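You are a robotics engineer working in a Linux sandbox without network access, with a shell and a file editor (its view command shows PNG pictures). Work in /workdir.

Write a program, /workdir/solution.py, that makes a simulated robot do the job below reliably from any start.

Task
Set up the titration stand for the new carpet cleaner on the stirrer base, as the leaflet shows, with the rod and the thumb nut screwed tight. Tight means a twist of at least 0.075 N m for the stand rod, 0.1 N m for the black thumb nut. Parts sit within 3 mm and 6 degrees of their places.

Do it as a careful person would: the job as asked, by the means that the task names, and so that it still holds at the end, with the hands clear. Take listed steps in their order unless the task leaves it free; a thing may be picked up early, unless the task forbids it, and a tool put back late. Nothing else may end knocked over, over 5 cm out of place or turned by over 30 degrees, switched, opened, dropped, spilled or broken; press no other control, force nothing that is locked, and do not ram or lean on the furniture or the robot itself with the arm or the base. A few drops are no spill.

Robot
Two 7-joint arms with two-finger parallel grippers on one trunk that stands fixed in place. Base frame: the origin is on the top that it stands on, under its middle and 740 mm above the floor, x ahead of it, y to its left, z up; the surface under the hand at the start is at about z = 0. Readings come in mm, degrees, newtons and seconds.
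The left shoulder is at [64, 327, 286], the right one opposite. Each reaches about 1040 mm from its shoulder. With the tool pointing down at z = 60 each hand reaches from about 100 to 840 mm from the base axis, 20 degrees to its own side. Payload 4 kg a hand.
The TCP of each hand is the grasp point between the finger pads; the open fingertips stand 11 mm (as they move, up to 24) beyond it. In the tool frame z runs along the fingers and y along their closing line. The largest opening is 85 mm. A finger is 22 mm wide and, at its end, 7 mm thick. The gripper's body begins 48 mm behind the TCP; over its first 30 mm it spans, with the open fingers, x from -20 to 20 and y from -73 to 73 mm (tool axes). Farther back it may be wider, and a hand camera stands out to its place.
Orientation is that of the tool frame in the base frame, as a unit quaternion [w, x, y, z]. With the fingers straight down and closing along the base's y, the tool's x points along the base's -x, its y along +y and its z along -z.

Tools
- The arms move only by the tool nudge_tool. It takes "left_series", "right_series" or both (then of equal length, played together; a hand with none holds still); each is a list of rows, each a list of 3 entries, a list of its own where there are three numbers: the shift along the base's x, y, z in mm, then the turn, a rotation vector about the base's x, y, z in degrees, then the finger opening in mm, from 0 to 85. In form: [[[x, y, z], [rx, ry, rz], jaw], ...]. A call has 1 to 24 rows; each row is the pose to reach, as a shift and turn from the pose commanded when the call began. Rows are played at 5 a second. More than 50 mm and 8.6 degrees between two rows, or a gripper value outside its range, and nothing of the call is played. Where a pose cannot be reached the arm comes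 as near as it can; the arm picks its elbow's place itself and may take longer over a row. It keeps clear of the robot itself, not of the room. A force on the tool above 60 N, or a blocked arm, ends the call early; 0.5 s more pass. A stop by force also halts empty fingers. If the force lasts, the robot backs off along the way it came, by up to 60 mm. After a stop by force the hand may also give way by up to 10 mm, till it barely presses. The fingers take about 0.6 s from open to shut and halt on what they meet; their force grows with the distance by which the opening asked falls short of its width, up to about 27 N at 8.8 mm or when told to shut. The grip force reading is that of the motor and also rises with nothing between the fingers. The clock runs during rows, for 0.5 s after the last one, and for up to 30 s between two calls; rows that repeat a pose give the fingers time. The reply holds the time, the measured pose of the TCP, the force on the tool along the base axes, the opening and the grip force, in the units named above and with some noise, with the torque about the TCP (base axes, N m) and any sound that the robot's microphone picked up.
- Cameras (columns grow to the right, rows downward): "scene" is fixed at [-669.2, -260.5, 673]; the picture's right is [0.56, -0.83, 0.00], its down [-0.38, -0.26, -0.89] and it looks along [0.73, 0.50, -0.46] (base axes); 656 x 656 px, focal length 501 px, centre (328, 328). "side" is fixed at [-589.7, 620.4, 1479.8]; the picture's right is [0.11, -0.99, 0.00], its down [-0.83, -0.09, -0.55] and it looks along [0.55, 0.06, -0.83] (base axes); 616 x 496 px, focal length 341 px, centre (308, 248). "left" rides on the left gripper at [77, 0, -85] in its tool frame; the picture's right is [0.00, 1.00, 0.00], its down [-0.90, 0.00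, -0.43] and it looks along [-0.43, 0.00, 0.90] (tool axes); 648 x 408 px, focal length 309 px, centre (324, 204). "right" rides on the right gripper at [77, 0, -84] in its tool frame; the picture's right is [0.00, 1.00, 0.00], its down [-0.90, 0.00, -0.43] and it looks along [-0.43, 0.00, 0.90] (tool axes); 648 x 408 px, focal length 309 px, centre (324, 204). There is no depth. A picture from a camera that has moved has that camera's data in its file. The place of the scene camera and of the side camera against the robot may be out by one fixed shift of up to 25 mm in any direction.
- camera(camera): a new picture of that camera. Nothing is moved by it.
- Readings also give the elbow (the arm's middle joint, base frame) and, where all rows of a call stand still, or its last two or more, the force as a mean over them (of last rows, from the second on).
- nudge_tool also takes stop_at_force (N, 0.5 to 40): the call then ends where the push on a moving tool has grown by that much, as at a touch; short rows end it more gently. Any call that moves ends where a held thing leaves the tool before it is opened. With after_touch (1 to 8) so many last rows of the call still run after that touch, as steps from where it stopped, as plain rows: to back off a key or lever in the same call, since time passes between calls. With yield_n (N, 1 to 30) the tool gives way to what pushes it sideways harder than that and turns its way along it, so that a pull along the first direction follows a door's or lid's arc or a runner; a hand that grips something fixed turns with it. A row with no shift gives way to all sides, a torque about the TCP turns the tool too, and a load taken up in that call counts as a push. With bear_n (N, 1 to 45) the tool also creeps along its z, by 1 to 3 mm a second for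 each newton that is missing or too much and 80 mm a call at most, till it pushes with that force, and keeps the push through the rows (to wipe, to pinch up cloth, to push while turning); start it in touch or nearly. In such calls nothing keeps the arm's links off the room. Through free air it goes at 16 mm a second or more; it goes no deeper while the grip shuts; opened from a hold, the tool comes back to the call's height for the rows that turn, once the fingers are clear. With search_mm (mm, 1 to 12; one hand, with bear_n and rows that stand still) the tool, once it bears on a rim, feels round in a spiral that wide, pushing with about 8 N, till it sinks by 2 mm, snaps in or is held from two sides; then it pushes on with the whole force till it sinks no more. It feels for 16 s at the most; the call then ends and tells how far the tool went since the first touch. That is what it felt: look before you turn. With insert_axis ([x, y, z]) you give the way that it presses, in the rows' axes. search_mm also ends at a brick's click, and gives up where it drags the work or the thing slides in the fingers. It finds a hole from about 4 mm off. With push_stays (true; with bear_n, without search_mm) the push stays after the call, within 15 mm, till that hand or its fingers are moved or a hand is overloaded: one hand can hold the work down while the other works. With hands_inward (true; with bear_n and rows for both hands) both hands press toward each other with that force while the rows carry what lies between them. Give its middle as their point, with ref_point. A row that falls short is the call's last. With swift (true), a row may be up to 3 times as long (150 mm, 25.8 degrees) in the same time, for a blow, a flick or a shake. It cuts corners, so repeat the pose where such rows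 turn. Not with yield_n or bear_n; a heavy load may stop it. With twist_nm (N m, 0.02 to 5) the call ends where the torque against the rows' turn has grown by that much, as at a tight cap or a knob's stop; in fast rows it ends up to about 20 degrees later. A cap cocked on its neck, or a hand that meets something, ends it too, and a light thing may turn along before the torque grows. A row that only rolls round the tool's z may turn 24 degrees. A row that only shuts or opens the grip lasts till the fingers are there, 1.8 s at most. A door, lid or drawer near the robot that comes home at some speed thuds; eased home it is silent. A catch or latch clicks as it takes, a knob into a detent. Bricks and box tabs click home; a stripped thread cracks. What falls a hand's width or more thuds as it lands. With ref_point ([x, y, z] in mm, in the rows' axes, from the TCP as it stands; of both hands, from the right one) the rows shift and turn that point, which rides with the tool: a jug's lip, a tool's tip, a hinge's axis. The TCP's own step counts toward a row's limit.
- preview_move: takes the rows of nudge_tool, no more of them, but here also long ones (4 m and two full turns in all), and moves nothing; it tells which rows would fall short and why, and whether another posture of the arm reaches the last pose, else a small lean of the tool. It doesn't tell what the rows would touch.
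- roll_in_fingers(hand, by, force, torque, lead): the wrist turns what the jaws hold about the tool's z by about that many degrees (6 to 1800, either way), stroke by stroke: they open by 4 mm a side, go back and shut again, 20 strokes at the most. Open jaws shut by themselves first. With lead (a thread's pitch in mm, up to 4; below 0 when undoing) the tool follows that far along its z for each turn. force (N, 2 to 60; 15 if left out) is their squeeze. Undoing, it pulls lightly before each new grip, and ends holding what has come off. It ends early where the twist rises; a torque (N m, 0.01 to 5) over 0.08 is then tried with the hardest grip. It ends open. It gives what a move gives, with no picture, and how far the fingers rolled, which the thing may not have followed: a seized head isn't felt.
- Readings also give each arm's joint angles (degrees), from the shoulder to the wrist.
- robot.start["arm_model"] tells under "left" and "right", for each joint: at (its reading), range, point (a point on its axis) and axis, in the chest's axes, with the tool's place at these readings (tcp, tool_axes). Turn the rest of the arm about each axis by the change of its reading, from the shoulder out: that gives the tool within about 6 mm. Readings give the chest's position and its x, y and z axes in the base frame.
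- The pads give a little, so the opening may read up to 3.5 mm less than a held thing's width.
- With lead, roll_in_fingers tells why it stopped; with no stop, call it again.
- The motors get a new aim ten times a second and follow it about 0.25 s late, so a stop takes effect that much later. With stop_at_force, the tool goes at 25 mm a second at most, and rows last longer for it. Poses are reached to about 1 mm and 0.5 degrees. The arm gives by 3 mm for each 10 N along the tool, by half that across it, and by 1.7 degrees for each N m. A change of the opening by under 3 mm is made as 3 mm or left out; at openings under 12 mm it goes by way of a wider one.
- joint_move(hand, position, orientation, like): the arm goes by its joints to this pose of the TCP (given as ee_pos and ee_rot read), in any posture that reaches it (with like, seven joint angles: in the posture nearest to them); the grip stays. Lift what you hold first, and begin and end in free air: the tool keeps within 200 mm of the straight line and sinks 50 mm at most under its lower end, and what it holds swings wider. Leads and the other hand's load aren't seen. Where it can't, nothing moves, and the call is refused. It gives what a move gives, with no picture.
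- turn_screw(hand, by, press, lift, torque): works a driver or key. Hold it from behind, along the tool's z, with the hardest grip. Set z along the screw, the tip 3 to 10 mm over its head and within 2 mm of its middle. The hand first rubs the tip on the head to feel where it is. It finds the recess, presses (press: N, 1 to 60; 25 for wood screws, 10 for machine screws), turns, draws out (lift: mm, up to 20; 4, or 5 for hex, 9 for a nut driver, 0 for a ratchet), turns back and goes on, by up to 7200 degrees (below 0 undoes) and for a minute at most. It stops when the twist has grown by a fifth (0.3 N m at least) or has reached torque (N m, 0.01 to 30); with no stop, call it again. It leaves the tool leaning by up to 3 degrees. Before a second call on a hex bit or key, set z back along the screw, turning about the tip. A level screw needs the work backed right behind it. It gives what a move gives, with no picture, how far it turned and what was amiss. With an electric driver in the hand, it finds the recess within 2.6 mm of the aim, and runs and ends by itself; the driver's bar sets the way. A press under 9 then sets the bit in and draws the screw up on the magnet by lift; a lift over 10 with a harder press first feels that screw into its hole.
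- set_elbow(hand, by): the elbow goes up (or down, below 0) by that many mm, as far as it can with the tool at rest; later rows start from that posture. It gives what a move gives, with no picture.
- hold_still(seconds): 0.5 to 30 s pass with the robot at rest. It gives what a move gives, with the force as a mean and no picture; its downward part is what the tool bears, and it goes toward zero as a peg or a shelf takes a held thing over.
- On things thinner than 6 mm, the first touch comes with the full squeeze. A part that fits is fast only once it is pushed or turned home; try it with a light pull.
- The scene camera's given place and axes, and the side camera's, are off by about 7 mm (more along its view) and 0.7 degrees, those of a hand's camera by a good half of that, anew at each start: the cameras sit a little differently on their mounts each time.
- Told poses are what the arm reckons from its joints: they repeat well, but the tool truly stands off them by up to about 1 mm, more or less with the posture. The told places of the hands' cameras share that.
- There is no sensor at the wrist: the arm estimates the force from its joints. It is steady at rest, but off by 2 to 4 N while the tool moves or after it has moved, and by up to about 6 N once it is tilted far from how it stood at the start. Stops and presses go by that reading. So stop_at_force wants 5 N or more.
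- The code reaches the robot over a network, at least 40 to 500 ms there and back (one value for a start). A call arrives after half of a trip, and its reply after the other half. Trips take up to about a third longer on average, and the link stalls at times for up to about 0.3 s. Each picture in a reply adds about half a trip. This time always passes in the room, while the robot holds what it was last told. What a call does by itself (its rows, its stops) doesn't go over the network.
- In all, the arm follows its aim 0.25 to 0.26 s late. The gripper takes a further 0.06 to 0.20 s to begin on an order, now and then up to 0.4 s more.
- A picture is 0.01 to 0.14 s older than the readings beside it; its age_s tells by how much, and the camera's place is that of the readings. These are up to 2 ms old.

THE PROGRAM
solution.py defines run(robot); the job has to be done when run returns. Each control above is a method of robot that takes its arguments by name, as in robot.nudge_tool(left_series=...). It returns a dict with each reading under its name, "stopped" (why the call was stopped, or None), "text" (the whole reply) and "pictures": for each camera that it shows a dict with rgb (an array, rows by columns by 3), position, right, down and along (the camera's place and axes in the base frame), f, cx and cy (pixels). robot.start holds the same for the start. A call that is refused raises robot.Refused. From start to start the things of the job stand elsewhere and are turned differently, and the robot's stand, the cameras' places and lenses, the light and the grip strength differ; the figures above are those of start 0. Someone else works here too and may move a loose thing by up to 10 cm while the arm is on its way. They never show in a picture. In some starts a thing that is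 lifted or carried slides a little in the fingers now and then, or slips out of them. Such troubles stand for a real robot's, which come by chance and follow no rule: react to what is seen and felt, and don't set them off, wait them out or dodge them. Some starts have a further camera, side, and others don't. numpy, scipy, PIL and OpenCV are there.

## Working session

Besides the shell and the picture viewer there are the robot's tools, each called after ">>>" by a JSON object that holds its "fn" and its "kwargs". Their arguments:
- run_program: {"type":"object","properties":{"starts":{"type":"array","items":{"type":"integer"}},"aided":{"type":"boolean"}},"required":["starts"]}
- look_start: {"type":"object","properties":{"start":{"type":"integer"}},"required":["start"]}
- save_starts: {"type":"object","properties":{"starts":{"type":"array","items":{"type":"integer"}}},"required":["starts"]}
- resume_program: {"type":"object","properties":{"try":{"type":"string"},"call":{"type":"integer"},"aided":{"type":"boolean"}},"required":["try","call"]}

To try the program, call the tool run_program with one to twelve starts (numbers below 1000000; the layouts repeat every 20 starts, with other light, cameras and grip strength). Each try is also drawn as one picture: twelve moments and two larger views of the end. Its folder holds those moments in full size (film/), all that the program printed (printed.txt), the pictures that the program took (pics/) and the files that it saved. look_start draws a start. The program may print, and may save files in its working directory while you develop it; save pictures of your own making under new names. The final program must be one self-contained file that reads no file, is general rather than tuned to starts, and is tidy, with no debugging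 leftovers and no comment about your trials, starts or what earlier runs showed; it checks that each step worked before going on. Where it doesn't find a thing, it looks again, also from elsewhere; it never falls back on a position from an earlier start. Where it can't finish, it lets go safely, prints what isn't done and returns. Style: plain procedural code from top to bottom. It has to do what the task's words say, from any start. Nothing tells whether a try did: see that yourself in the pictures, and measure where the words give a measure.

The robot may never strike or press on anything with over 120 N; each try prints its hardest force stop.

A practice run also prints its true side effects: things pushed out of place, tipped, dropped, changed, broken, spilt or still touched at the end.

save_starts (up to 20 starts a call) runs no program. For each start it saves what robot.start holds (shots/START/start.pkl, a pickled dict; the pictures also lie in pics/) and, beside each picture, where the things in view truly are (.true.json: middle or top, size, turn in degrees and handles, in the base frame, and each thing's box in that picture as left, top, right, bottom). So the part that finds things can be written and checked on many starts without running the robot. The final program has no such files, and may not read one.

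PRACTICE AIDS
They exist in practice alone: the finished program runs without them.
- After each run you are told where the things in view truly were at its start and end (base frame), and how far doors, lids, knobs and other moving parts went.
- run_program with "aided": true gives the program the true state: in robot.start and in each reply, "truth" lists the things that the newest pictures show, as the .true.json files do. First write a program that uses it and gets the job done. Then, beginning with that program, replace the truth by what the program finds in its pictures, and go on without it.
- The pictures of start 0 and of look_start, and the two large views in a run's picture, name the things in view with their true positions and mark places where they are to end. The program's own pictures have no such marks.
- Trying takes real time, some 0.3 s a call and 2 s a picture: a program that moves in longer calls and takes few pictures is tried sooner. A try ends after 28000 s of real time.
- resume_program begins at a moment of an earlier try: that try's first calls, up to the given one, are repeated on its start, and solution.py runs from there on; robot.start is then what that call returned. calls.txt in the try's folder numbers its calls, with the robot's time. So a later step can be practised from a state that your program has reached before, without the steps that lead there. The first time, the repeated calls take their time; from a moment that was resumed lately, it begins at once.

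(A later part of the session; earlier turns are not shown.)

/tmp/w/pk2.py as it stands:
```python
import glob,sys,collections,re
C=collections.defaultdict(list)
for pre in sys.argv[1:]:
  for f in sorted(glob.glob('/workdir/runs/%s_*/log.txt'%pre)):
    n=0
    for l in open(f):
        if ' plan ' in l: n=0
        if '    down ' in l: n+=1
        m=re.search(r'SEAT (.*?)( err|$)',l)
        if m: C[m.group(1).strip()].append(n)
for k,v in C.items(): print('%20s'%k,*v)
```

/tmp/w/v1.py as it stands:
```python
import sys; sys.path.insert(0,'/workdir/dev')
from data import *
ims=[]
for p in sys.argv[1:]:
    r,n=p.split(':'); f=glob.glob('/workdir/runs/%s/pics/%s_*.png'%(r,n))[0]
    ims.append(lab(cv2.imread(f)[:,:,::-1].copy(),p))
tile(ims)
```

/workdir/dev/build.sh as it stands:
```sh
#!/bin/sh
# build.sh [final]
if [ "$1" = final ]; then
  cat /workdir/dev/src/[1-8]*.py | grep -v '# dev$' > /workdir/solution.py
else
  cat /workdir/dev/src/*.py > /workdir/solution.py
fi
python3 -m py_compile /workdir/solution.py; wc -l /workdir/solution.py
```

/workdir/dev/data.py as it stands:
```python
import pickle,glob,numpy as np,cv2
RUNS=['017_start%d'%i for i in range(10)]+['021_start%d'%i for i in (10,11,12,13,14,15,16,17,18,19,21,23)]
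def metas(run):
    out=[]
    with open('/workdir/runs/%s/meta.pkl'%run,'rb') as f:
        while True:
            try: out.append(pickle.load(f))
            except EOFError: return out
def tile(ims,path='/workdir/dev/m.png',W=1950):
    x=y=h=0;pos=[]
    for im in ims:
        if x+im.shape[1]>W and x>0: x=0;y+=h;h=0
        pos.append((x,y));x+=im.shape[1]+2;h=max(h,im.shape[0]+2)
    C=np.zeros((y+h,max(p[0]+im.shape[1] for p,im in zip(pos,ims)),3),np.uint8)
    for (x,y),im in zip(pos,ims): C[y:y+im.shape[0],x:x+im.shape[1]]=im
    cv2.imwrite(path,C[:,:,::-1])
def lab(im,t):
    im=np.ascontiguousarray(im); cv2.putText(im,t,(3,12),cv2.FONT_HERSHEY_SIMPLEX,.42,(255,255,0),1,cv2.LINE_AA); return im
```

View /workdir/dev/m1.png

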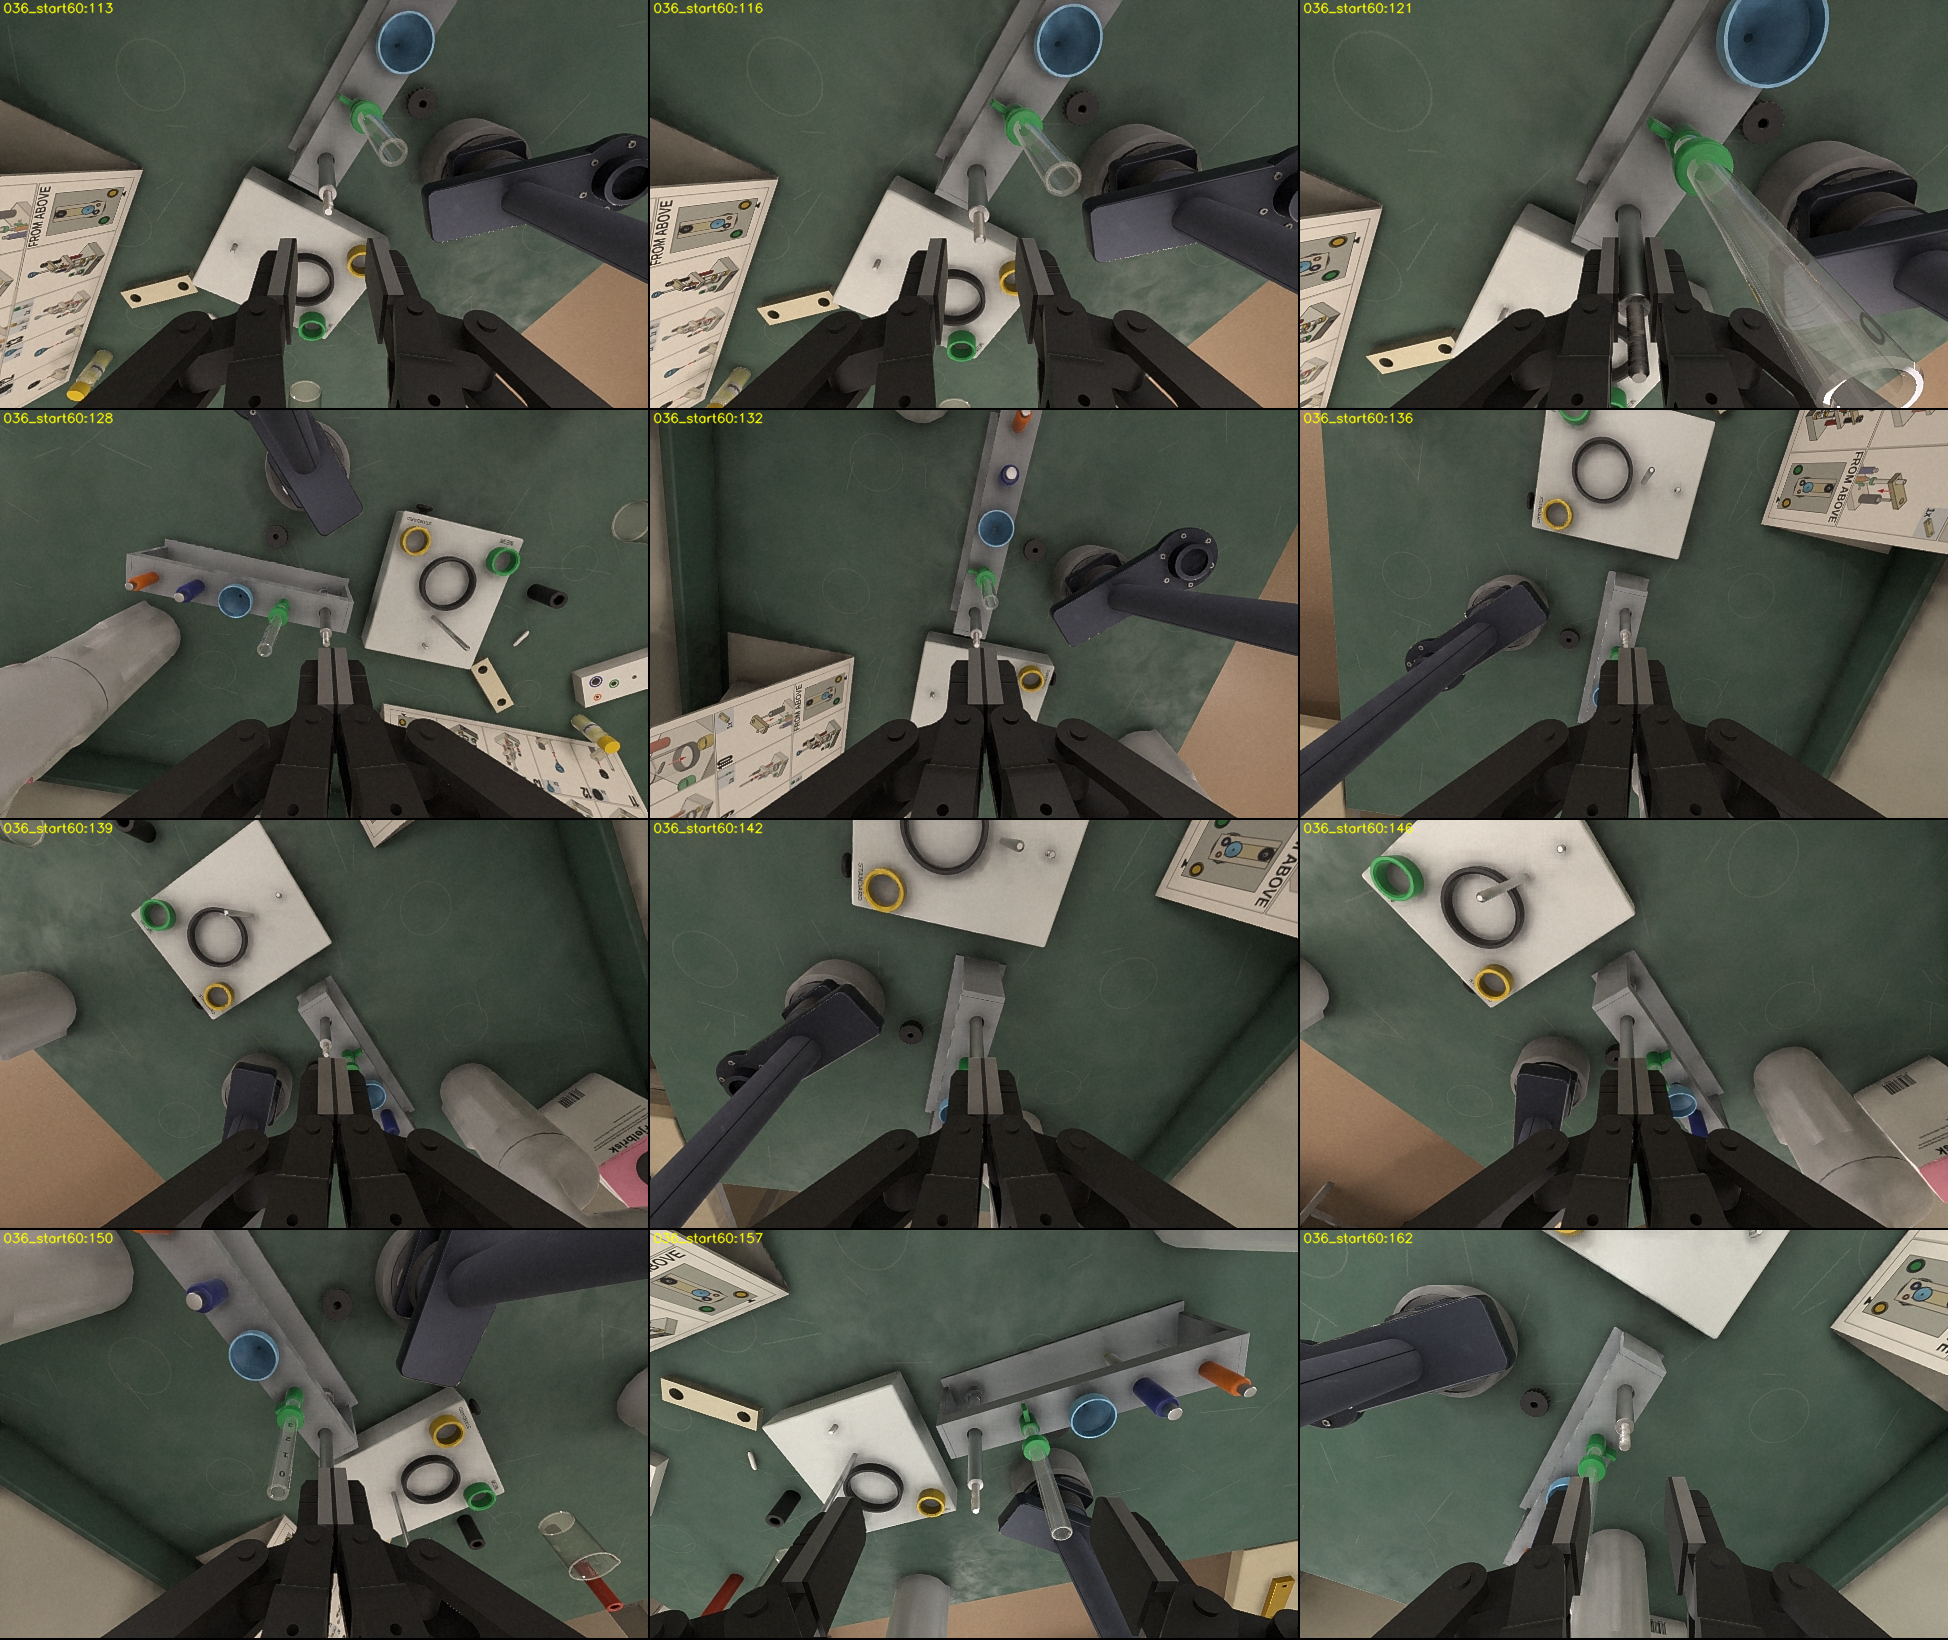

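View /workdir/dev/m.png

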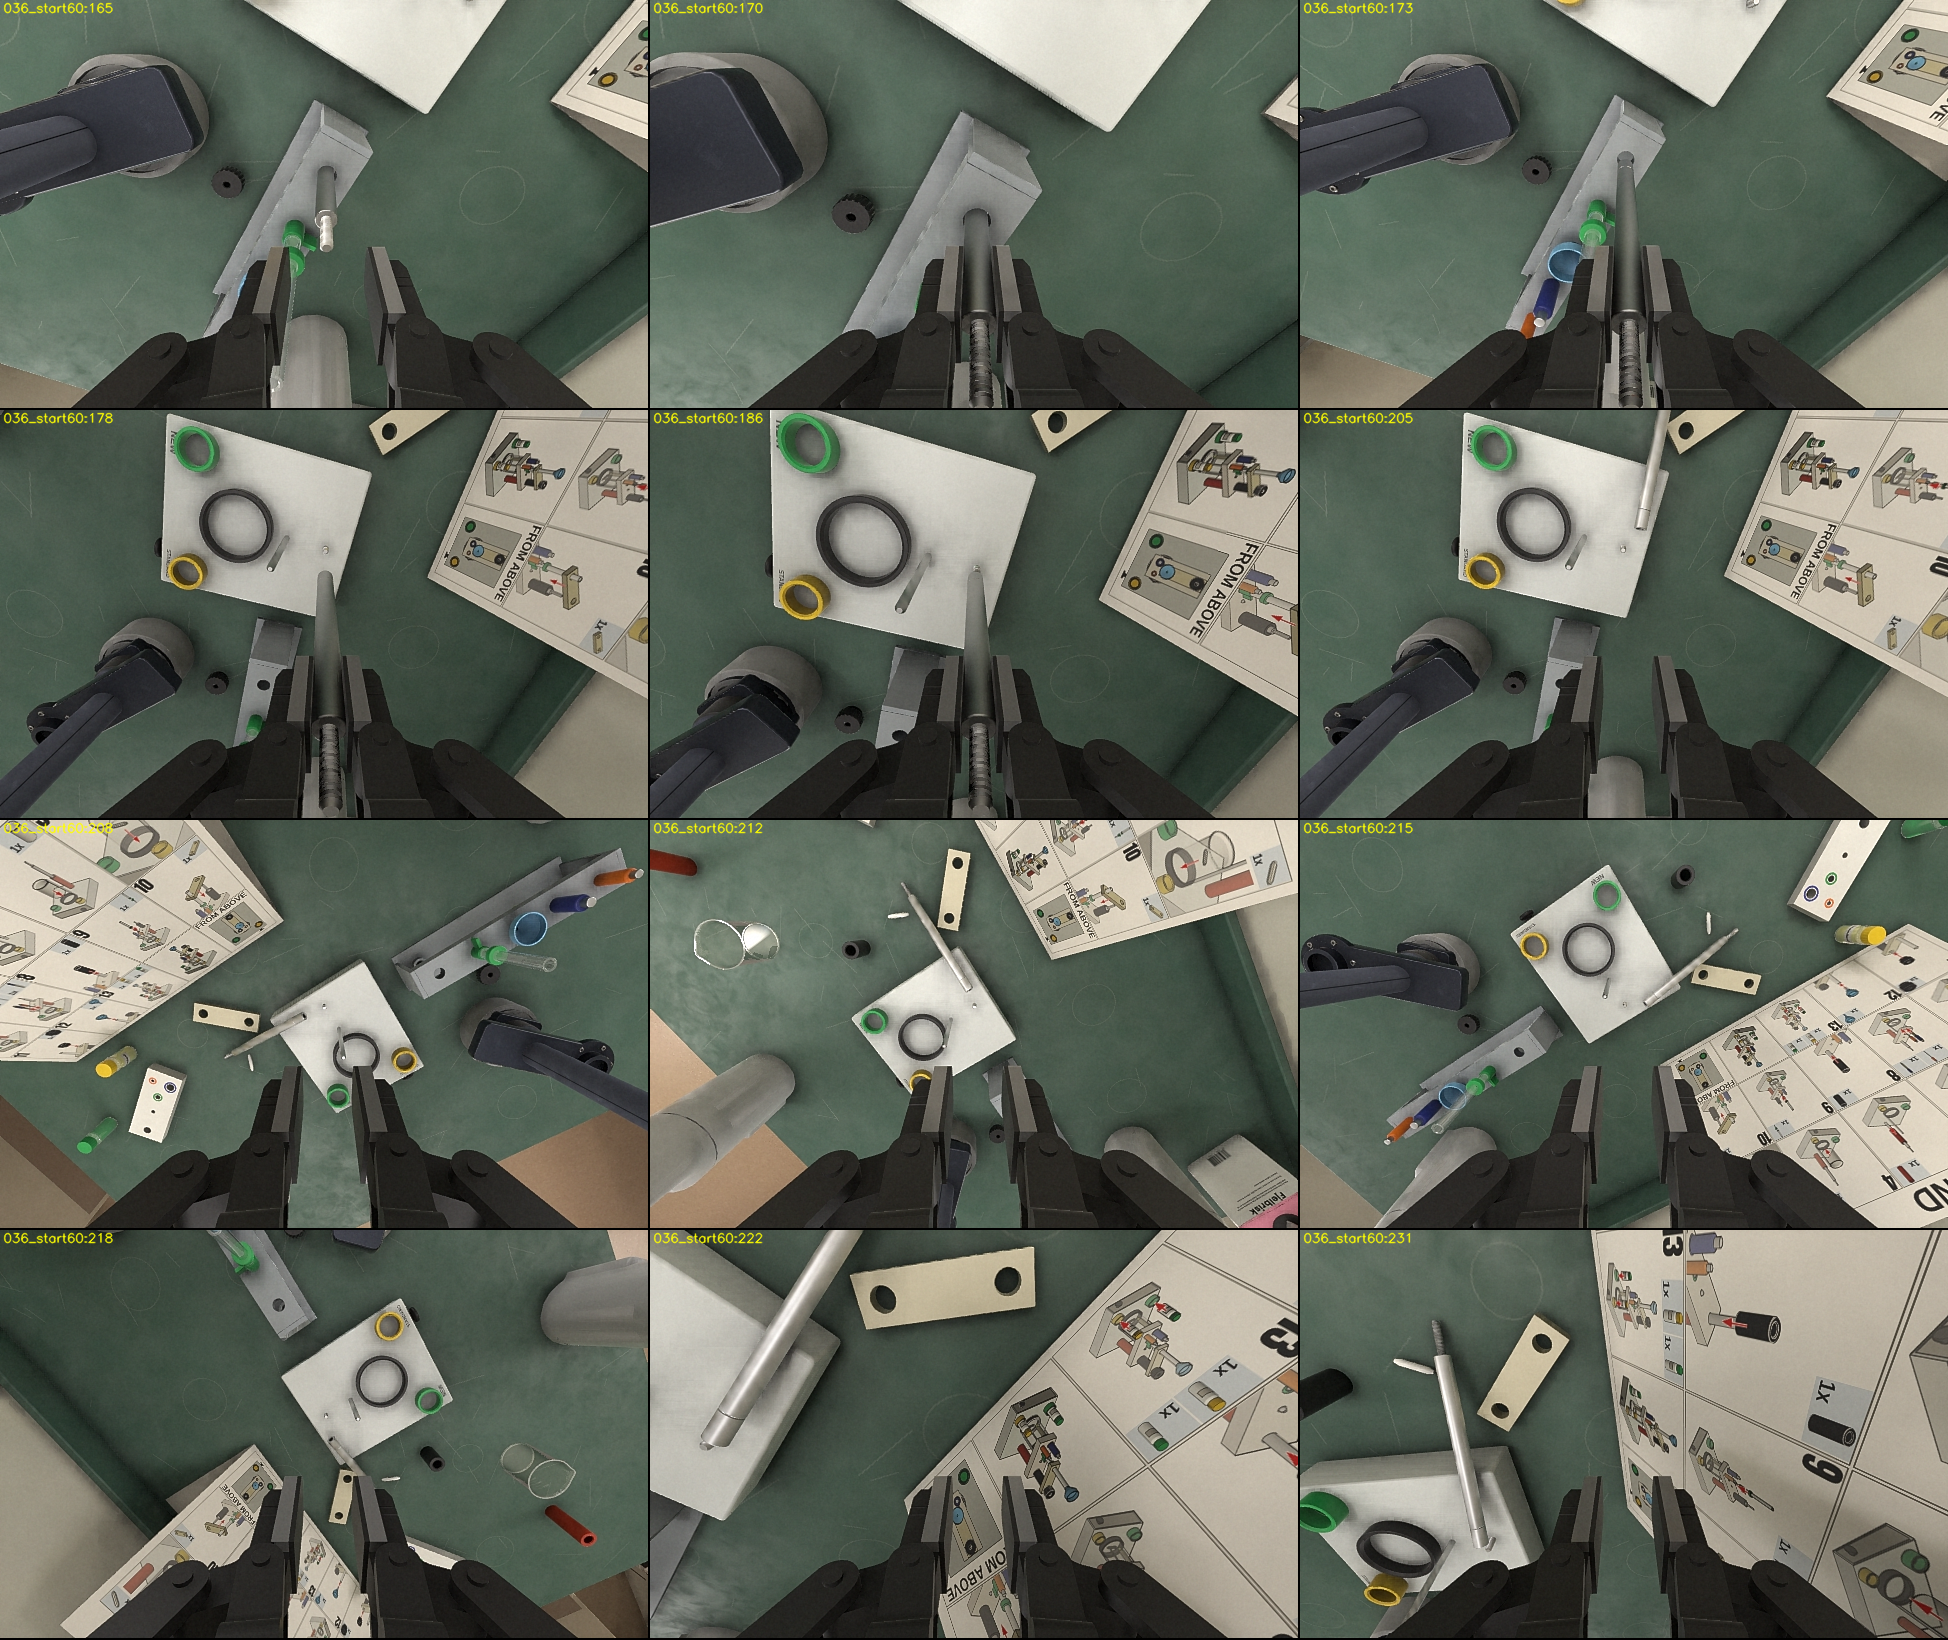

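```bash
cd /workdir; cp solution.py dev/final_036.py; sh dev/build.sh; python3 /tmp/w/v1.py $(ls runs/036_start68/pics/*.png | tail -9 | xargs -n1 basename | cut -c1-3 | sed 's/^/036_start68:/')
```

```text
1795 /workdir/solution.py
```

View /workdir/dev/m.png

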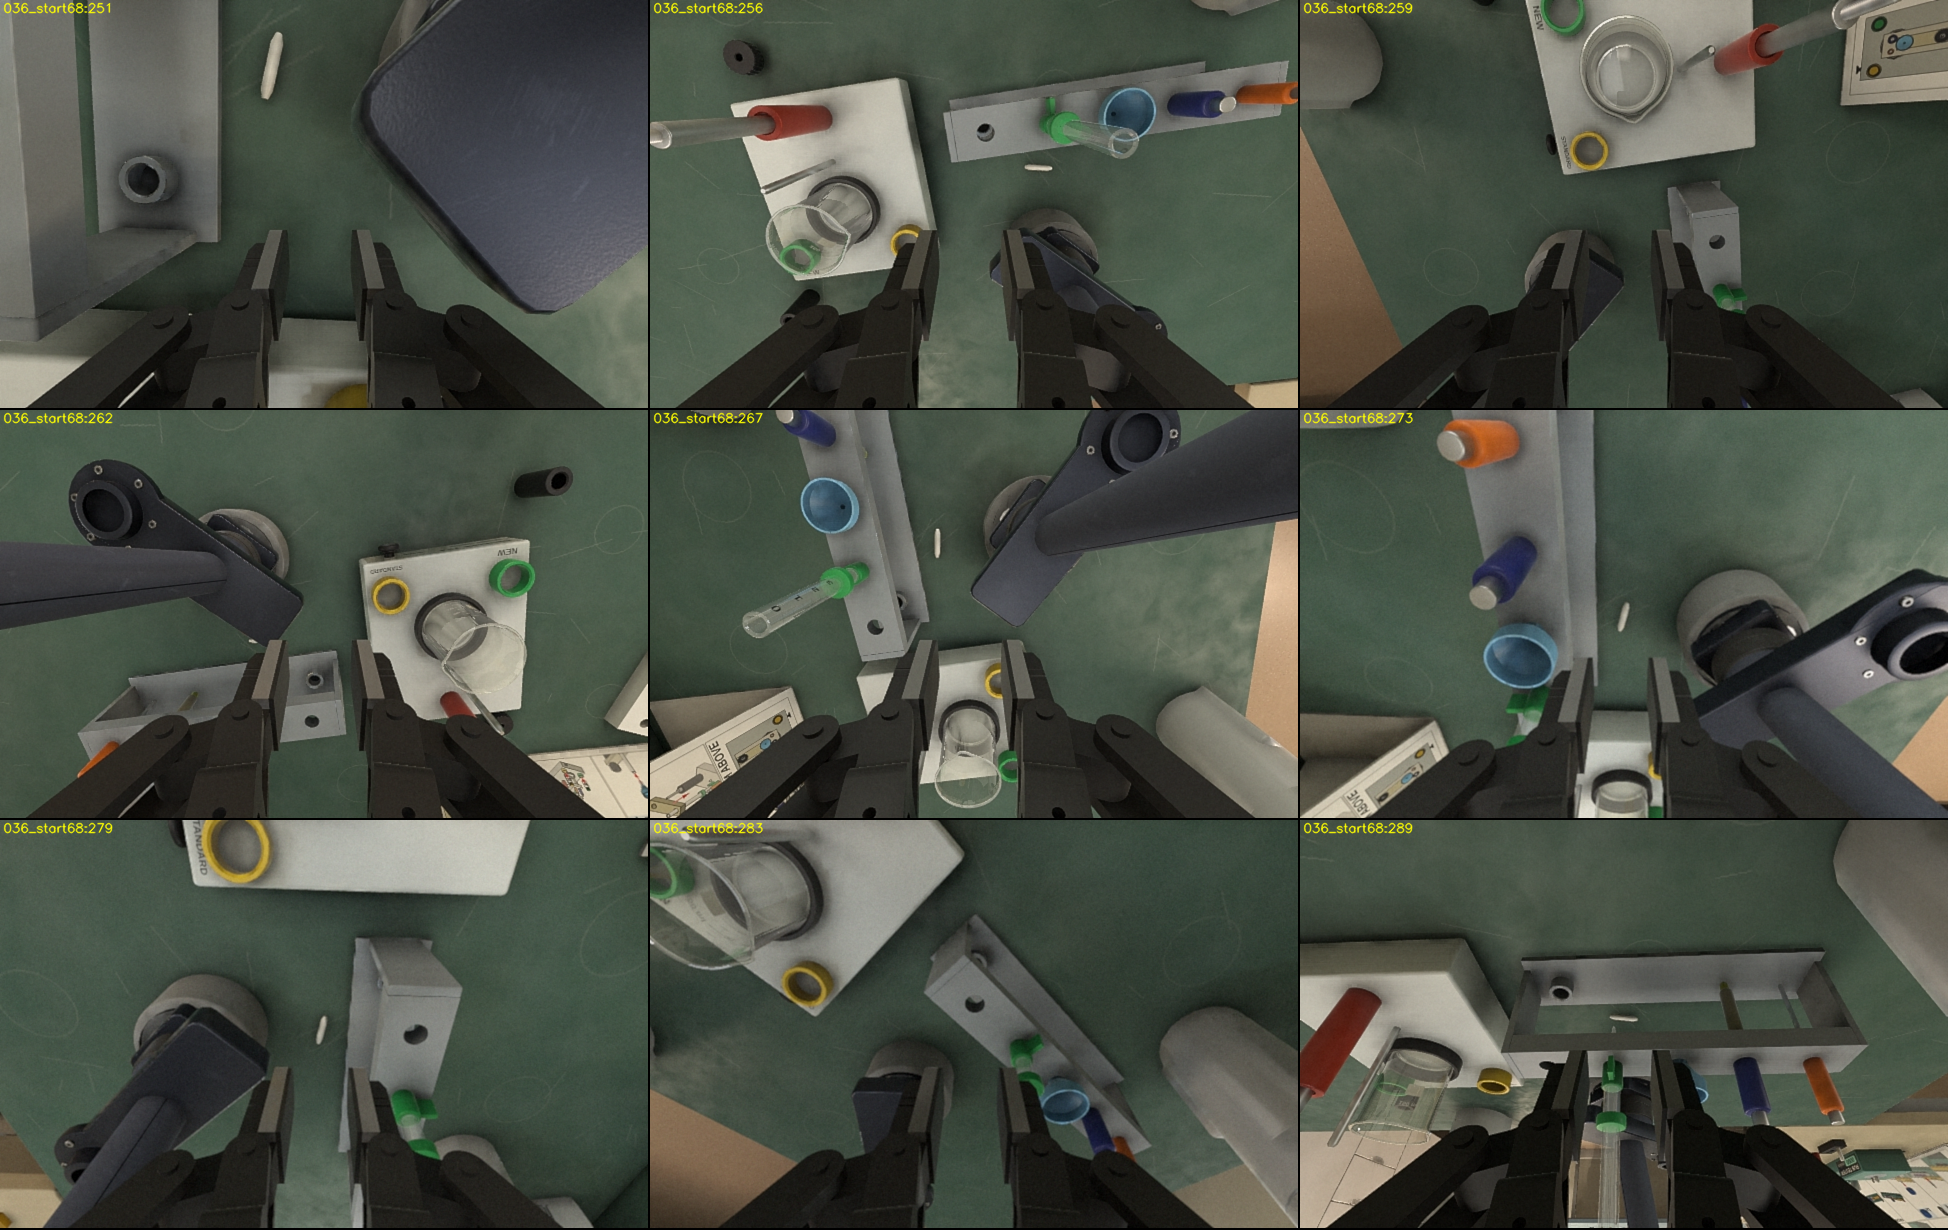

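>>> {"fn": "run_program", "kwargs": {"starts": [60,64,68,70], "aided": true}}

```text
start 60: the program ran to its end; ended at 2022 s after 874 calls; force stops 0; side effects: none; picture: runs/037_start60/film.png
truly, at the start (base frame, mm): titration beaker middle [290.0, 344.0, 41.0], turned 122.0 degrees; large stir bar middle [371.0, 148.0, 4.0], turned 110.0 degrees; long red spacer middle [371.0, 445.0, 41.0], turned 64.0 degrees; short black spacer middle [314.0, 195.0, 25.0], turned 165.0 degrees; electrode head middle [516.0, 259.0, 10.0], turned -11.0 degrees; temperature probe middle [7.0, -212.0, 78.0], turned -135.0 degrees; short burette middle [116.0, -109.0, 140.0], turned -135.0 degrees; burette arm middle [420.0, 77.0, 6.0], turned -88.0 degrees; burette funnel middle [78.0, -141.0, 98.0], turned -135.0 degrees; green cleaner vial middle [601.0, 325.0, 33.0], turned 134.0 degrees; yellow cleaner vial middle [572.0, 178.0, 33.0], turned -90.0 degrees; stand rod middle [149.0, -71.0, 98.0], turned -135.0 degrees; black thumb nut middle [44.0, -81.0, 10.0], turned 110.0 degrees; leaflet middle [576.0, -6.0, 133.0], turned -135.0 degrees; titration stirrer base middle [222.0, 68.0, 75.0], turned -135.0 degrees; light switch rocker middle [838.0, 82.0, 453.0], turned to 7.0 degrees (shut -7.0, open 7.0)
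truly, at the end (base frame, mm): titration beaker middle [212.0, 77.0, 86.0], turned -135.0 degrees; large stir bar middle [211.0, 77.0, 53.0], turned 45.0 degrees; long red spacer middle [276.0, 14.0, 86.0], turned 177.0 degrees; short black spacer middle [276.0, 14.0, 171.0], turned 166.0 degrees; electrode head middle [240.0, 50.0, 136.0], turned -135.0 degrees; plug-head pH electrode middle [217.0, 93.0, 129.0], turned -150.0 degrees; temperature probe middle [196.0, 74.0, 130.0], turned -134.0 degrees; short burette middle [228.0, 62.0, 192.0], turned -136.0 degrees; burette arm middle [251.0, 39.0, 201.0], turned 45.0 degrees; burette funnel middle [226.0, 64.0, 278.0], turned -105.0 degrees; green cleaner vial middle [224.0, 149.0, 78.0], turned -136.0 degrees; yellow cleaner vial middle [141.0, 67.0, 78.0], turned -133.0 degrees; stand rod middle [276.0, 14.0, 137.0], turned -90.0 degrees; black thumb nut middle [276.0, 14.0, 217.0], turned 73.0 degrees
truly, parts that move: light switch rocker turns from -7 (shut) to 7 (open) degrees: 7 at the start, 7 to 7 on the way, 7 at the end
stir bar: the stir bar is not where it was
electrode head: stopped in row 6 (left hand): the held thing left the tool; the commanded pose is now the measured one
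burette arm: stopped in row 4 (left hand): the held thing left the tool; the commanded pose is now the measured one
The titration stand is set up.

start 64: the program ran to its end; ended at 1824 s after 861 calls; force stops 0; side effects: none; picture: runs/037_start64/film.png
truly, at the start (base frame, mm): titration beaker middle [516.0, 359.0, 41.0], turned -72.0 degrees; large stir bar middle [283.0, 248.0, 4.0], turned -7.0 degrees; long red spacer middle [112.0, 239.0, 41.0], turned 73.0 degrees; short black spacer middle [402.0, 505.0, 25.0], turned 59.0 degrees; electrode head middle [476.0, 164.0, 10.0], turned -50.0 degrees; plug-head pH electrode middle [42.0, -177.0, 77.0], turned -135.0 degrees; temperature probe middle [7.0, -212.0, 78.0], turned -135.0 degrees; short burette middle [116.0, -109.0, 140.0], turned -135.0 degrees; burette arm middle [231.0, 402.0, 6.0], turned 21.0 degrees; burette funnel middle [78.0, -141.0, 98.0], turned -135.0 degrees; green cleaner vial middle [464.0, 410.0, 33.0], turned 59.0 degrees; yellow cleaner vial middle [311.0, 190.0, 33.0], turned -48.0 degrees; stand rod middle [148.0, -71.0, 98.0], turned -135.0 degrees; black thumb nut middle [355.0, -13.0, 10.0], turned 61.0 degrees; leaflet middle [559.0, -29.0, 133.0], turned -135.0 degrees; titration stirrer base middle [222.0, 68.0, 75.0], turned -135.0 degrees
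truly, at the end (base frame, mm): titration beaker middle [213.0, 76.0, 86.0], turned -137.0 degrees; large stir bar middle [215.0, 78.0, 53.0], turned 46.0 degrees; long red spacer middle [276.0, 14.0, 86.0], turned -24.0 degrees; short black spacer middle [277.0, 14.0, 171.0], turned 83.0 degrees; electrode head middle [240.0, 51.0, 136.0], turned -135.0 degrees; plug-head pH electrode middle [218.0, 94.0, 129.0], turned -135.0 degrees; temperature probe middle [195.0, 73.0, 130.0], turned -134.0 degrees; short burette middle [229.0, 63.0, 192.0], turned -136.0 degrees; burette arm middle [252.0, 39.0, 201.0], turned 45.0 degrees; burette funnel middle [226.0, 65.0, 278.0], turned -120.0 degrees; green cleaner vial middle [222.0, 149.0, 78.0], turned -135.0 degrees; yellow cleaner vial middle [141.0, 66.0, 78.0], turned -135.0 degrees; stand rod middle [276.0, 14.0, 137.0], turned -90.0 degrees; black thumb nut middle [276.0, 14.0, 217.0], turned 7.0 degrees; leaflet middle [559.0, -29.0, 133.0], turned -135.0 degrees
truly, parts that move: light switch rocker turns from -7 (shut) to 7 (open) degrees: 7 at the start, 7 to 7 on the way, 7 at the end
long red spacer: stopped in row 4 (right hand): the held thing left the tool; the commanded pose is now the measured one
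short black spacer: stopped (left hand): the held thing left the tool; the commanded pose is now the measured one
The titration stand is set up.

start 68: the program ran to its end; ended at 1549 s after 713 calls; force stops 0; side effects: none; picture: runs/037_start68/film.png
truly, at the start (base frame, mm): titration beaker middle [343.0, 226.0, 41.0], turned -93.0 degrees; long red spacer middle [401.0, 353.0, 41.0], turned 13.0 degrees; short black spacer middle [195.0, 235.0, 25.0], turned -173.0 degrees; electrode head middle [494.0, 176.0, 10.0], turned -159.0 degrees; plug-head pH electrode middle [42.0, -177.0, 77.0], turned -135.0 degrees; temperature probe middle [7.0, -212.0, 78.0], turned -135.0 degrees; short burette middle [116.0, -109.0, 140.0], turned -135.0 degrees; burette arm middle [420.0, 472.0, 6.0], turned -111.0 degrees; burette funnel middle [78.0, -141.0, 98.0], turned -135.0 degrees; green cleaner vial middle [597.0, 200.0, 33.0], turned -1.0 degrees; yellow cleaner vial middle [673.0, 278.0, 33.0], turned 119.0 degrees; stand rod middle [149.0, -71.0, 98.0], turned -135.0 degrees; black thumb nut middle [374.0, 18.0, 10.0], turned 152.0 degrees; leaflet middle [545.0, -42.0, 133.0], turned -136.0 degrees; titration stirrer base middle [222.0, 68.0, 75.0], turned -135.0 degrees
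truly, at the end (base frame, mm): titration beaker middle [212.0, 78.0, 86.0], turned -134.0 degrees; long red spacer middle [276.0, 14.0, 86.0], turned 58.0 degrees; short black spacer middle [276.0, 14.0, 171.0], turned 157.0 degrees; electrode head middle [240.0, 50.0, 136.0], turned -135.0 degrees; plug-head pH electrode middle [218.0, 93.0, 129.0], turned -148.0 degrees; temperature probe middle [196.0, 73.0, 130.0], turned -135.0 degrees; short burette middle [229.0, 62.0, 192.0], turned -136.0 degrees; burette arm middle [252.0, 39.0, 201.0], turned -135.0 degrees; burette funnel middle [226.0, 64.0, 278.0], turned -105.0 degrees; green cleaner vial middle [223.0, 150.0, 78.0], turned -134.0 degrees; yellow cleaner vial middle [141.0, 66.0, 78.0], turned -136.0 degrees; stand rod middle [276.0, 14.0, 137.0], turned -85.0 degrees; black thumb nut middle [276.0, 14.0, 217.0], turned 109.0 degrees; leaflet middle [545.0, -42.0, 133.0], turned -136.0 degrees
truly, parts that move: light switch rocker turns from -7 (shut) to 7 (open) degrees: 7 at the start, 7 to 7 on the way, 7 at the end
The titration stand is set up.

start 70: the program ran to its end; ended at 2403 s after 1286 calls; force stops 0; side effects: none; picture: runs/037_start70/film.png
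truly, at the start (base frame, mm): titration beaker middle [380.0, 256.0, 41.0], turned 88.0 degrees; long red spacer middle [346.0, 346.0, 41.0], turned 26.0 degrees; short black spacer middle [112.0, 228.0, 25.0], turned 175.0 degrees; electrode head middle [388.0, 81.0, 10.0], turned -113.0 degrees; plug-head pH electrode middle [355.0, -395.0, 77.0], turned -90.0 degrees; temperature probe middle [355.0, -445.0, 78.0], turned -90.0 degrees; short burette middle [359.0, -295.0, 140.0], turned -90.0 degrees; burette arm middle [138.0, 146.0, 6.0], turned 156.0 degrees; burette funnel middle [355.0, -345.0, 98.0], turned -90.0 degrees; green cleaner vial middle [311.0, 236.0, 33.0], turned -60.0 degrees; yellow cleaner vial middle [168.0, 415.0, 33.0], turned -21.0 degrees; stand rod middle [355.0, -245.0, 98.0], turned -90.0 degrees; black thumb nut middle [508.0, -201.0, 10.0], turned -145.0 degrees; leaflet middle [615.0, 78.0, 133.0], turned -89.0 degrees; titration stirrer base middle [308.0, -95.0, 75.0], turned -90.0 degrees; light switch rocker middle [735.0, 350.0, 453.0], turned to 7.0 degrees (shut -7.0, open 7.0)
truly, at the end (base frame, mm): titration beaker middle [295.0, -93.0, 86.0], turned -90.0 degrees; large stir bar middle [295.0, -95.0, 53.0], turned 89.0 degrees; long red spacer middle [385.0, -95.0, 86.0], turned -84.0 degrees; short black spacer middle [386.0, -95.0, 171.0], turned -171.0 degrees; electrode head middle [333.0, -95.0, 136.0], turned -90.0 degrees; plug-head pH electrode middle [286.0, -80.0, 129.0], turned 79.0 degrees; temperature probe middle [285.0, -112.0, 130.0], turned -1.0 degrees; short burette middle [317.0, -94.0, 192.0], turned -90.0 degrees; burette arm middle [349.0, -94.0, 201.0], turned 90.0 degrees; burette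 funnel middle [313.0, -94.0, 278.0], turned -30.0 degrees; green cleaner vial middle [252.0, -38.0, 78.0], turned -89.0 degrees; stand rod middle [385.0, -95.0, 137.0], turned -116.0 degrees; black thumb nut middle [385.0, -95.0, 217.0], turned 167.0 degrees
truly, parts that move: light switch rocker turns from -7 (shut) to 7 (open) degrees: 7 at the start, 7 to 7 on the way, 7 at the end
beaker: the beaker does not go down
beaker: the beaker is not where it was
beaker: the beaker does not go down
beaker: the beaker has shifted
burette arm: stopped (right hand): the held thing left the tool; the commanded pose is now the measured one
burette arm: the right hand did not get where it was sent
The titration stand is set up.
```

```bash
cd /workdir; awk '/plan beaker/{f=1} /plan stir bar/{f=0} f' runs/037_start70/log.txt | cut -c1-150 | awk '/down/{n++; if(n>6 && n%12) next} !/down/{n=0} {print}'; echo; awk '/plan burette arm/{f=1} /plan thumb/{f=0} f' runs/037_start70/log.txt | grep -v "^left_\|^right_" | cut -c1-190
```

```text
 515.6 plan beaker left tilt 0.0 cost 1.6 (0, 70) 78 [0. 0.]
 531.2     recognise beaker 0.93 err [0.2 1.  0. ] yaw 0 tilt 0
 533.3     recognise beaker 0.95 err [0.2 0.7 0. ] yaw -0 tilt 0
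 538.6     hold beaker 0.59 op 59.1 [-0.  -0.9  0. ] err [-0.3  0.4  0. ] yaw -2 tilt 0
 541.4     hold beaker 0.80 op 59.1 [-0.   0.3 -0.3] err [-0.9  0.6  0.3] yaw -2 tilt 0
 551.8     hold beaker 0.35 op 58.9 [-0.  0.  0.] err [-3.   2.7 18. ] yaw -1 tilt 9
 551.8     stand 0.88 [-0.1  0.3] -0.08
 558.7     down 21.9 [0. 0.] lag [-0.1  0.1] [-0.3  0.2] [-0.3, 0.8, 2.1] stopped in row 20 (left hand): the force on the tool changed
 560.5     hold beaker 0.35 op 58.9 [ 0. -0.  0.] err [-2.6  3.  18.4] yaw -1 tilt 9
 563.6     down 21.9 [0. 0.] lag [ 0.5 -0.2] [-0.2 -0.4] [-0.5, 1.8, 1.4] stopped in row 5 (left hand): the force on the tool changed 
 567.2     down 21.9 [-0.2  0.2] lag [0.3 0.3] [-0.1  0. ] [-0.9, 0.5, 1.0] stopped in row 5 (left hand): the force on the tool changed 
 570.9     down 22.2 [ 0.  -0.4] lag [ 0.5 -0.6] [-0.2 -0.3] [-1.0, 1.2, 0.7] stopped in row 5 (left hand): the force on the tool changed 
 574.5     down 21.7 [0.3 0.4] lag [0.7 0.1] [-0.7 -0.3] [-1.3, 1.6, 1.2] stopped in row 5 (left hand): the force on the tool changed 
 578.1     down 21.6 [-0.6 -0.1] lag [0.7 0.5] [-0.2  0.6] [-0.9, 1.2, 1.1] stopped in row 5 (left hand): the force on the tool changed 
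 581.7     down 22.1 [ 0.6 -0.4] lag [0.5 0.7] [-0.6  0. ] [-1.8, 0.3, 1.5] stopped in row 5 (left hand): the force on the tool changed 
 603.7     down 21.2 [0.3 0.9] lag [-0.5  0. ] [-1.1 -0. ] [-1.0, 1.0, 0.6] stopped in row 6 (left hand): the force on the tool changed 
 647.2     down 22.5 [ 0.3 -1.4] lag [-1.1 -0. ] [-0.  -0.1] [-0.6, 0.5, 1.7] stopped in row 5 (left hand): the force on the tool changed 
 691.0     down 17.9 [-1.2  1.3] lag [-1.5 -0.3] [-1.4  1.2] [-1.2, 2.8, 2.1] stopped in row 7 (left hand): the force on the tool changed 
 734.2     down 23.8 [ 2.  -0.6] lag [-1.1 -0.6] [-0.4 -0.6] [-0.3, 0.6, 1.5] stopped in row 5 (left hand): the force on the tool changed 
 777.8     down 22.3 [-2.2 -0.5] lag [ 0.8 -0.1] [-0.7  0.7] [-0.1, 1.1, 1.6] stopped in row 6 (left hand): the force on the tool changed 
 809.6 plan beaker right tilt 0.0 cost 1.9 (0, 70) 78 [0. 0.]
 827.0     recognise beaker 0.18 err [10.7 -9.6  0. ] yaw -6 tilt 0
 827.0 TROUBLE beaker the beaker is not where it was
 866.1     find beaker  0.99 0.94 err [-0.   0.9  0. ] yaw 1 tilt 0
 899.2     find beaker  1.11 0.96 err [0.3 0.8 0. ] yaw -0 tilt 0
 899.2 plan beaker left tilt 0.0 cost 2.0 (0, 70) 78 [0. 0.]
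 915.2     recognise beaker 0.92 err [0.4 0.9 0. ] yaw -0 tilt 0
 917.3     recognise beaker 0.93 err [0.2 0.8 0. ] yaw -0 tilt 0
 922.6     hold beaker 0.74 op 59.1 [-0.   1.3  0. ] err [-0.6  0.9  0. ] yaw -1 tilt 0
 925.4     hold beaker 0.35 op 59.6 [-0.  0.  0.] err [ 0.4 -0.2 12. ] yaw -1 tilt 2
 941.0     hold beaker 0.35 op 59.6 [0. 0. 0.] err [-0.2 -0.6 12. ] yaw -1 tilt 2
 941.0     stand 0.87 [ 0.3 -0.1] -0.02
 949.7     down 11.1 [0. 0.] lag [-0.2 -0. ] [ 0.2 -0.4] [-0.3, 0.3, 1.6] stopped in row 7 (left hand): the force on the tool changed 
 951.6     hold beaker 0.35 op 59.1 [0. 0. 0.] err [-2.2  1.  12.2] yaw -1 tilt 6
 954.4     down 14.6 [0. 0.] lag [ 0.5 -0.3] [-0.8  0.7] [-0.6, 0.5, 1.4] stopped in row 4 (left hand): the force on the tool changed 
 958.2     down 14.2 [-0.2  0.2] lag [0.2 0.2] [-1.   0.8] [-1.5, 0.2, 2.2] stopped in row 6 (left hand): the force on the tool changed 
 961.6     down 16.0 [ 0.  -0.4] lag [-1.   0.6] [-0.6  0.2] [-2.7, 2.8, 1.7] stopped in row 4 (left hand): the force on the tool changed 
 965.2     down 15.4 [0.3 0.4] lag [-0.5  1.3] [-0.6  0.3] [-1.9, 1.6, 1.8] stopped in row 5 (left hand): the force on the tool changed 
 968.8     down 15.4 [-0.6 -0.1] lag [-0.4  0.8] [0.  0.6] [-1.7, 0.5, 1.9] stopped in row 5 (left hand): the force on the tool changed 
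 972.2     down 16.4 [ 0.6 -0.4] lag [-0.7  0.4] [-0.2  0.4] [-1.8, 1.3, 0.3] stopped in row 4 (left hand): the force on the tool changed 
 993.9     down 15.2 [0.3 0.9] lag [-0.5  0.3] [-0.8 -0. ] [-2.0, 1.3, 1.1] stopped in row 5 (left hand): the force on the tool changed 
1036.6     down 18.9 [ 0.3 -1.4] lag [0.1 1.4] [-0.  -1.4] [-2.0, 0.2, 1.2] stopped in row 3 (left hand): the force on the tool changed 
1080.9     down 10.6 [-1.2  1.3] lag [-0. -0.] [-0.8  1.2] [-1.4, 1.3, 1.6] stopped in row 10 (left hand): the force on the tool changed
1123.4     down 17.7 [ 2.  -0.6] lag [0.3 0.4] [-0.7  0.2] [-2.2, 2.6, 1.9] stopped in row 4 (left hand): the force on the tool changed 
1167.0     down 14.2 [-2.2 -0.5] lag [-1.6 -0.2] [0.5 1.3] [-0.8, 0.6, 1.8] stopped in row 5 (left hand): the force on the tool changed 
1204.5 plan beaker right tilt 0.0 cost 2.4 (0, 70) 78 [15.  0.]
1224.7     recognise beaker 0.89 err [-0.9  0.5  0. ] yaw -0 tilt 0
1224.7 TROUBLE beaker the beaker has shifted
1224.7 plan beaker right tilt 0.0 cost 2.7 (0, 70) 78 [ 0. 15.]
1236.4     recognise beaker 0.89 err [-1.2  0.7  0. ] yaw -0 tilt 0
1238.5     recognise beaker 0.92 err [-1.2  0.5  0. ] yaw -0 tilt 0
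1243.8     hold beaker 0.84 op 59.6 [-0.  -0.1  0. ] err [-1.3  0.5  0. ] yaw -1 tilt 0
1246.7     hold beaker 0.75 op 59.6 [-0.   0.2 -0.7] err [-1.1  0.3 -0.2] yaw -1 tilt 0
1261.3     hold beaker 0.35 op 59.1 [0. 0. 0.] err [-0.1  3.7 -0.6] yaw -0 tilt 3
1261.3     stand 0.87 [0.1 0.3] 0.01
1270.6     down 4.7 [0. 0.] lag [ 0.3 -0.2] [0.3 1.3] [-0.6, 2.7, 2.1] stopped in row 9 (right hand): the force on the tool changed
1273.0 SEAT beaker err [  0.1   3.6 -57. ] yaw 0 tilt 3
1274.0     recognise beaker 0.71 err [-0.2  1.1  0. ] yaw 0 tilt 0

1729.2 plan burette arm right tilt 0.0 cost 2.0 (0, 6) 48 [0. 0.]
1751.1     recognise burette arm 0.85 err [-1.   0.5  0. ] yaw -180 tilt 0
1753.5     recognise burette arm 0.95 err [-0.9  0.3  0. ] yaw -180 tilt 0
1758.8     hold burette arm 0.94 op 29.9 [ 0. -0.  0.] err [-0.9  0.3  0. ] yaw -180 tilt 0
1761.9     hold burette arm 0.94 op 29.9 [-0.1 -0.   0.1] err [-1.2  0.6  0.3] yaw -180 tilt 0
1763.7   arrival right 299.6898842724813 49.34001465841686 stopped (right hand): the held thing left the tool; the commanded pose is now the measured one time_s: 1763.7
1763.7 TROUBLE burette arm stopped (right hand): the held thing left the tool; the commanded pose is now the measured one
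1764.8   arrival right 6.178996682310183 0.6672775690379048 None time_s: 1764.8
1764.8 TROUBLE burette arm the right hand did not get where it was sent
1793.4     find burette arm  0.80 0.83 err [-1.5  0.9  0. ] yaw 180 tilt 0
1827.0     find burette arm  0.75 0.97 err [-1.4  0.8  0. ] yaw -0 tilt 0
1827.0 plan burette arm right tilt 6.0 cost 2.2 (0, 6) 48 [0. 0.]
1837.6     recognise burette arm 0.96 err [-1.6  0.8  0. ] yaw -0 tilt 0
1840.1     recognise burette arm 0.96 err [-1.7  0.6  0. ] yaw 0 tilt 0
1845.5     hold burette arm 0.95 op 29.9 [-0.   0.1 -0. ] err [-1.7  0.4  0. ] yaw -0 tilt 0
1848.6     hold burette arm 0.95 op 29.9 [-0.3 -0.1  0.1] err [-1.5  0.7  0.2] yaw -0 tilt 0
1853.7     hold burette arm 0.93 op 29.9 [-0.5  0.7  0.2] err [-0.4  0.   0.2] yaw 0 tilt 0
1853.7     stand 0.90 [0.3 0. ] 0.04
1853.7     recognise electrode head 0.66 err [-0.3  0.5  0. ] yaw 0 tilt 0
1868.0     down 0.5 [0. 0.] lag [-0.3  0.5] [-0.   0.9] [3.4, -1.9, 3.1] stopped in row 10 (right hand): the force on the tool change
1870.6 SEAT burette arm err [ -0.7   0.5 -96. ] yaw 0 tilt 0
1871.7     recognise burette arm 0.82 err [-1.2  0.3  0. ] yaw 0 tilt 0
```

```bash
cd /workdir; for d in runs/03[127]_*; do echo $d $(grep "in beaker" $d/log.txt | tail -1 | cut -c1-110) n=$(grep -c "in beaker" $d/log.txt); done; python3 /tmp/w/pk2.py 031 032 037
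```

```text
runs/031_start37 595.7 in beaker 0.92 [-1.8 0.5] -1 err [ 0. -0.2 0. ] yaw 179 tilt 0 n=2
runs/031_start38 760.6 in beaker 0.84 [ 1.5 -0.7] 1 err [-1. -0.6 2. ] yaw 179 tilt 45 n=5
runs/031_start40 740.5 in beaker 0.99 [-0.8 -0.7] 0 err [ 0. -0.1 0. ] yaw -180 tilt 0 n=1
runs/031_start42 660.9 in beaker 0.97 [-0.8 0. ] -0 err [ 0.1 -0.1 0. ] yaw -1 tilt 0 n=1
runs/031_start45 590.8 in beaker 0.82 [-0.8 -0.7] 1 err [-0.9 0.2 0. ] yaw -180 tilt 0 n=1
runs/031_start46 621.5 in beaker 0.99 [-0. -1.7] 0 err [-0.4 1.5 0. ] yaw 180 tilt 0 n=3
runs/031_start47 728.4 in beaker 0.99 [-1.5 1. ] -3 err [0.6 0.7 2. ] yaw -180 tilt 45 n=5
runs/031_start51 624.3 in beaker 0.98 [-0.2 -1.2] 0 err [0.6 0.3 0. ] yaw -180 tilt 0 n=1
runs/031_start56 647.0 in beaker 0.83 [ 0.5 -1. ] 2 err [1.3 0.1 2. ] yaw -177 tilt 135 n=5
runs/031_start59 670.0 in beaker 0.97 [ 0.7 -1. ] -1 err [-0.3 -0.4 0. ] yaw -0 tilt 0 n=3
runs/032_start26 973.0 in beaker 0.94 [-1. 0.5] 1 err [-0.2 0. 0. ] yaw -180 tilt 0 n=3
runs/032_start28 1058.4 in beaker 0.96 [-0.5 -0. ] -2 err [-0.6 -0.4 0. ] yaw -1 tilt 0 n=1
runs/032_start35 885.0 in beaker 0.98 [ 0.2 -0.8] -1 err [ 0.1 -0.1 0. ] yaw -1 tilt 0 n=1
runs/032_start49 810.9 in beaker 0.97 [ 1.5 -0.8] -2 err [-1.1 -0.6 2. ] yaw -180 tilt 135 n=3
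runs/032_start50 877.8 in beaker 0.92 [ 1.5 -0. ] -0 err [-0.2 -0.6 0. ] yaw -0 tilt 180 n=1
runs/032_start52 661.6 in beaker 1.00 [0. 1.2] 2 err [ 0.5 -0. 0. ] yaw -0 tilt 0 n=1
runs/037_start60 805.7 in beaker 0.98 [ 1.3 -0.8] -2 err [-0.7 0.5 0. ] yaw 178 tilt 0 n=5
runs/037_start64 777.7 in beaker 0.99 [-1.5 0.7] -1 err [-0.7 -0.6 0. ] yaw 178 tilt 0 n=1
runs/037_start68 643.3 in beaker 0.98 [-0.7 -0.7] 1 err [ 0.8 -0.4 0. ] yaw 0 tilt 0 n=1
runs/037_start70 1354.5 in beaker 0.98 [-0.2 -0.8] -0 err [-1. 0.9 0. ] yaw -179 tilt 0 n=2
           stand rod 1 1 1 1 1 1 1 1 1 1 1 1 1 1 1 1 1 1 1 1
     long red spacer 1 1 14 1 1 1 1 1 1 1 1 1 1 1 1 1 1 1 1 1 1
              beaker 1 1 1 1 1 1 1 1 1 1 1 1 1 1 1 1 1 1 1 1
            stir bar 0 0 0 0 0 0 0 0 0 0 0 1 0 0 0 0 0 0 0 1 0 0
      electrode head 12 9 1 1 1 2 1 61 1 34 1 1 1 5 1 6 1 2 1 19
   temperature probe 1 1 1 1 1 1 1 1 1 1 1 1 1 1 1 1 1 1 1 1
        pH electrode 1 1 1 1 1 1 1 1 1 1 1 1 1 1 1 1 1 1 1 1 1
  short black spacer 1 1 1 1 1 1 1 1 1 1 1 1 1 3 3 1 1 21 1 1 1
             burette 1 1 1 1 1 1 1 1 1 1 1 1 1 1 1 1 1 1 1 1 1
         burette arm 1 1 1 5 1 1 1 1 1 11 1 1 1 1 1 1 1 2 1
           thumb nut 1 3 3 2 2 1 3 1 1 1 2 1 1 1 1 1 1 1 9
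              funnel 1 1 1 1 1 1 1 1 1 1 1 1 1 1 1 1 1 1 1
         yellow vial 1 1 1 1 1 1 1 1 1 1 1 1 1 1 1 1 1 1 1 1 1 1 1 1 1 1
          green vial 1 1 1 1 1 1 1 1 1 1 1 1 1 1 1 1 1 1 1 1 1 1 1 1 1 1 1 1 1
```

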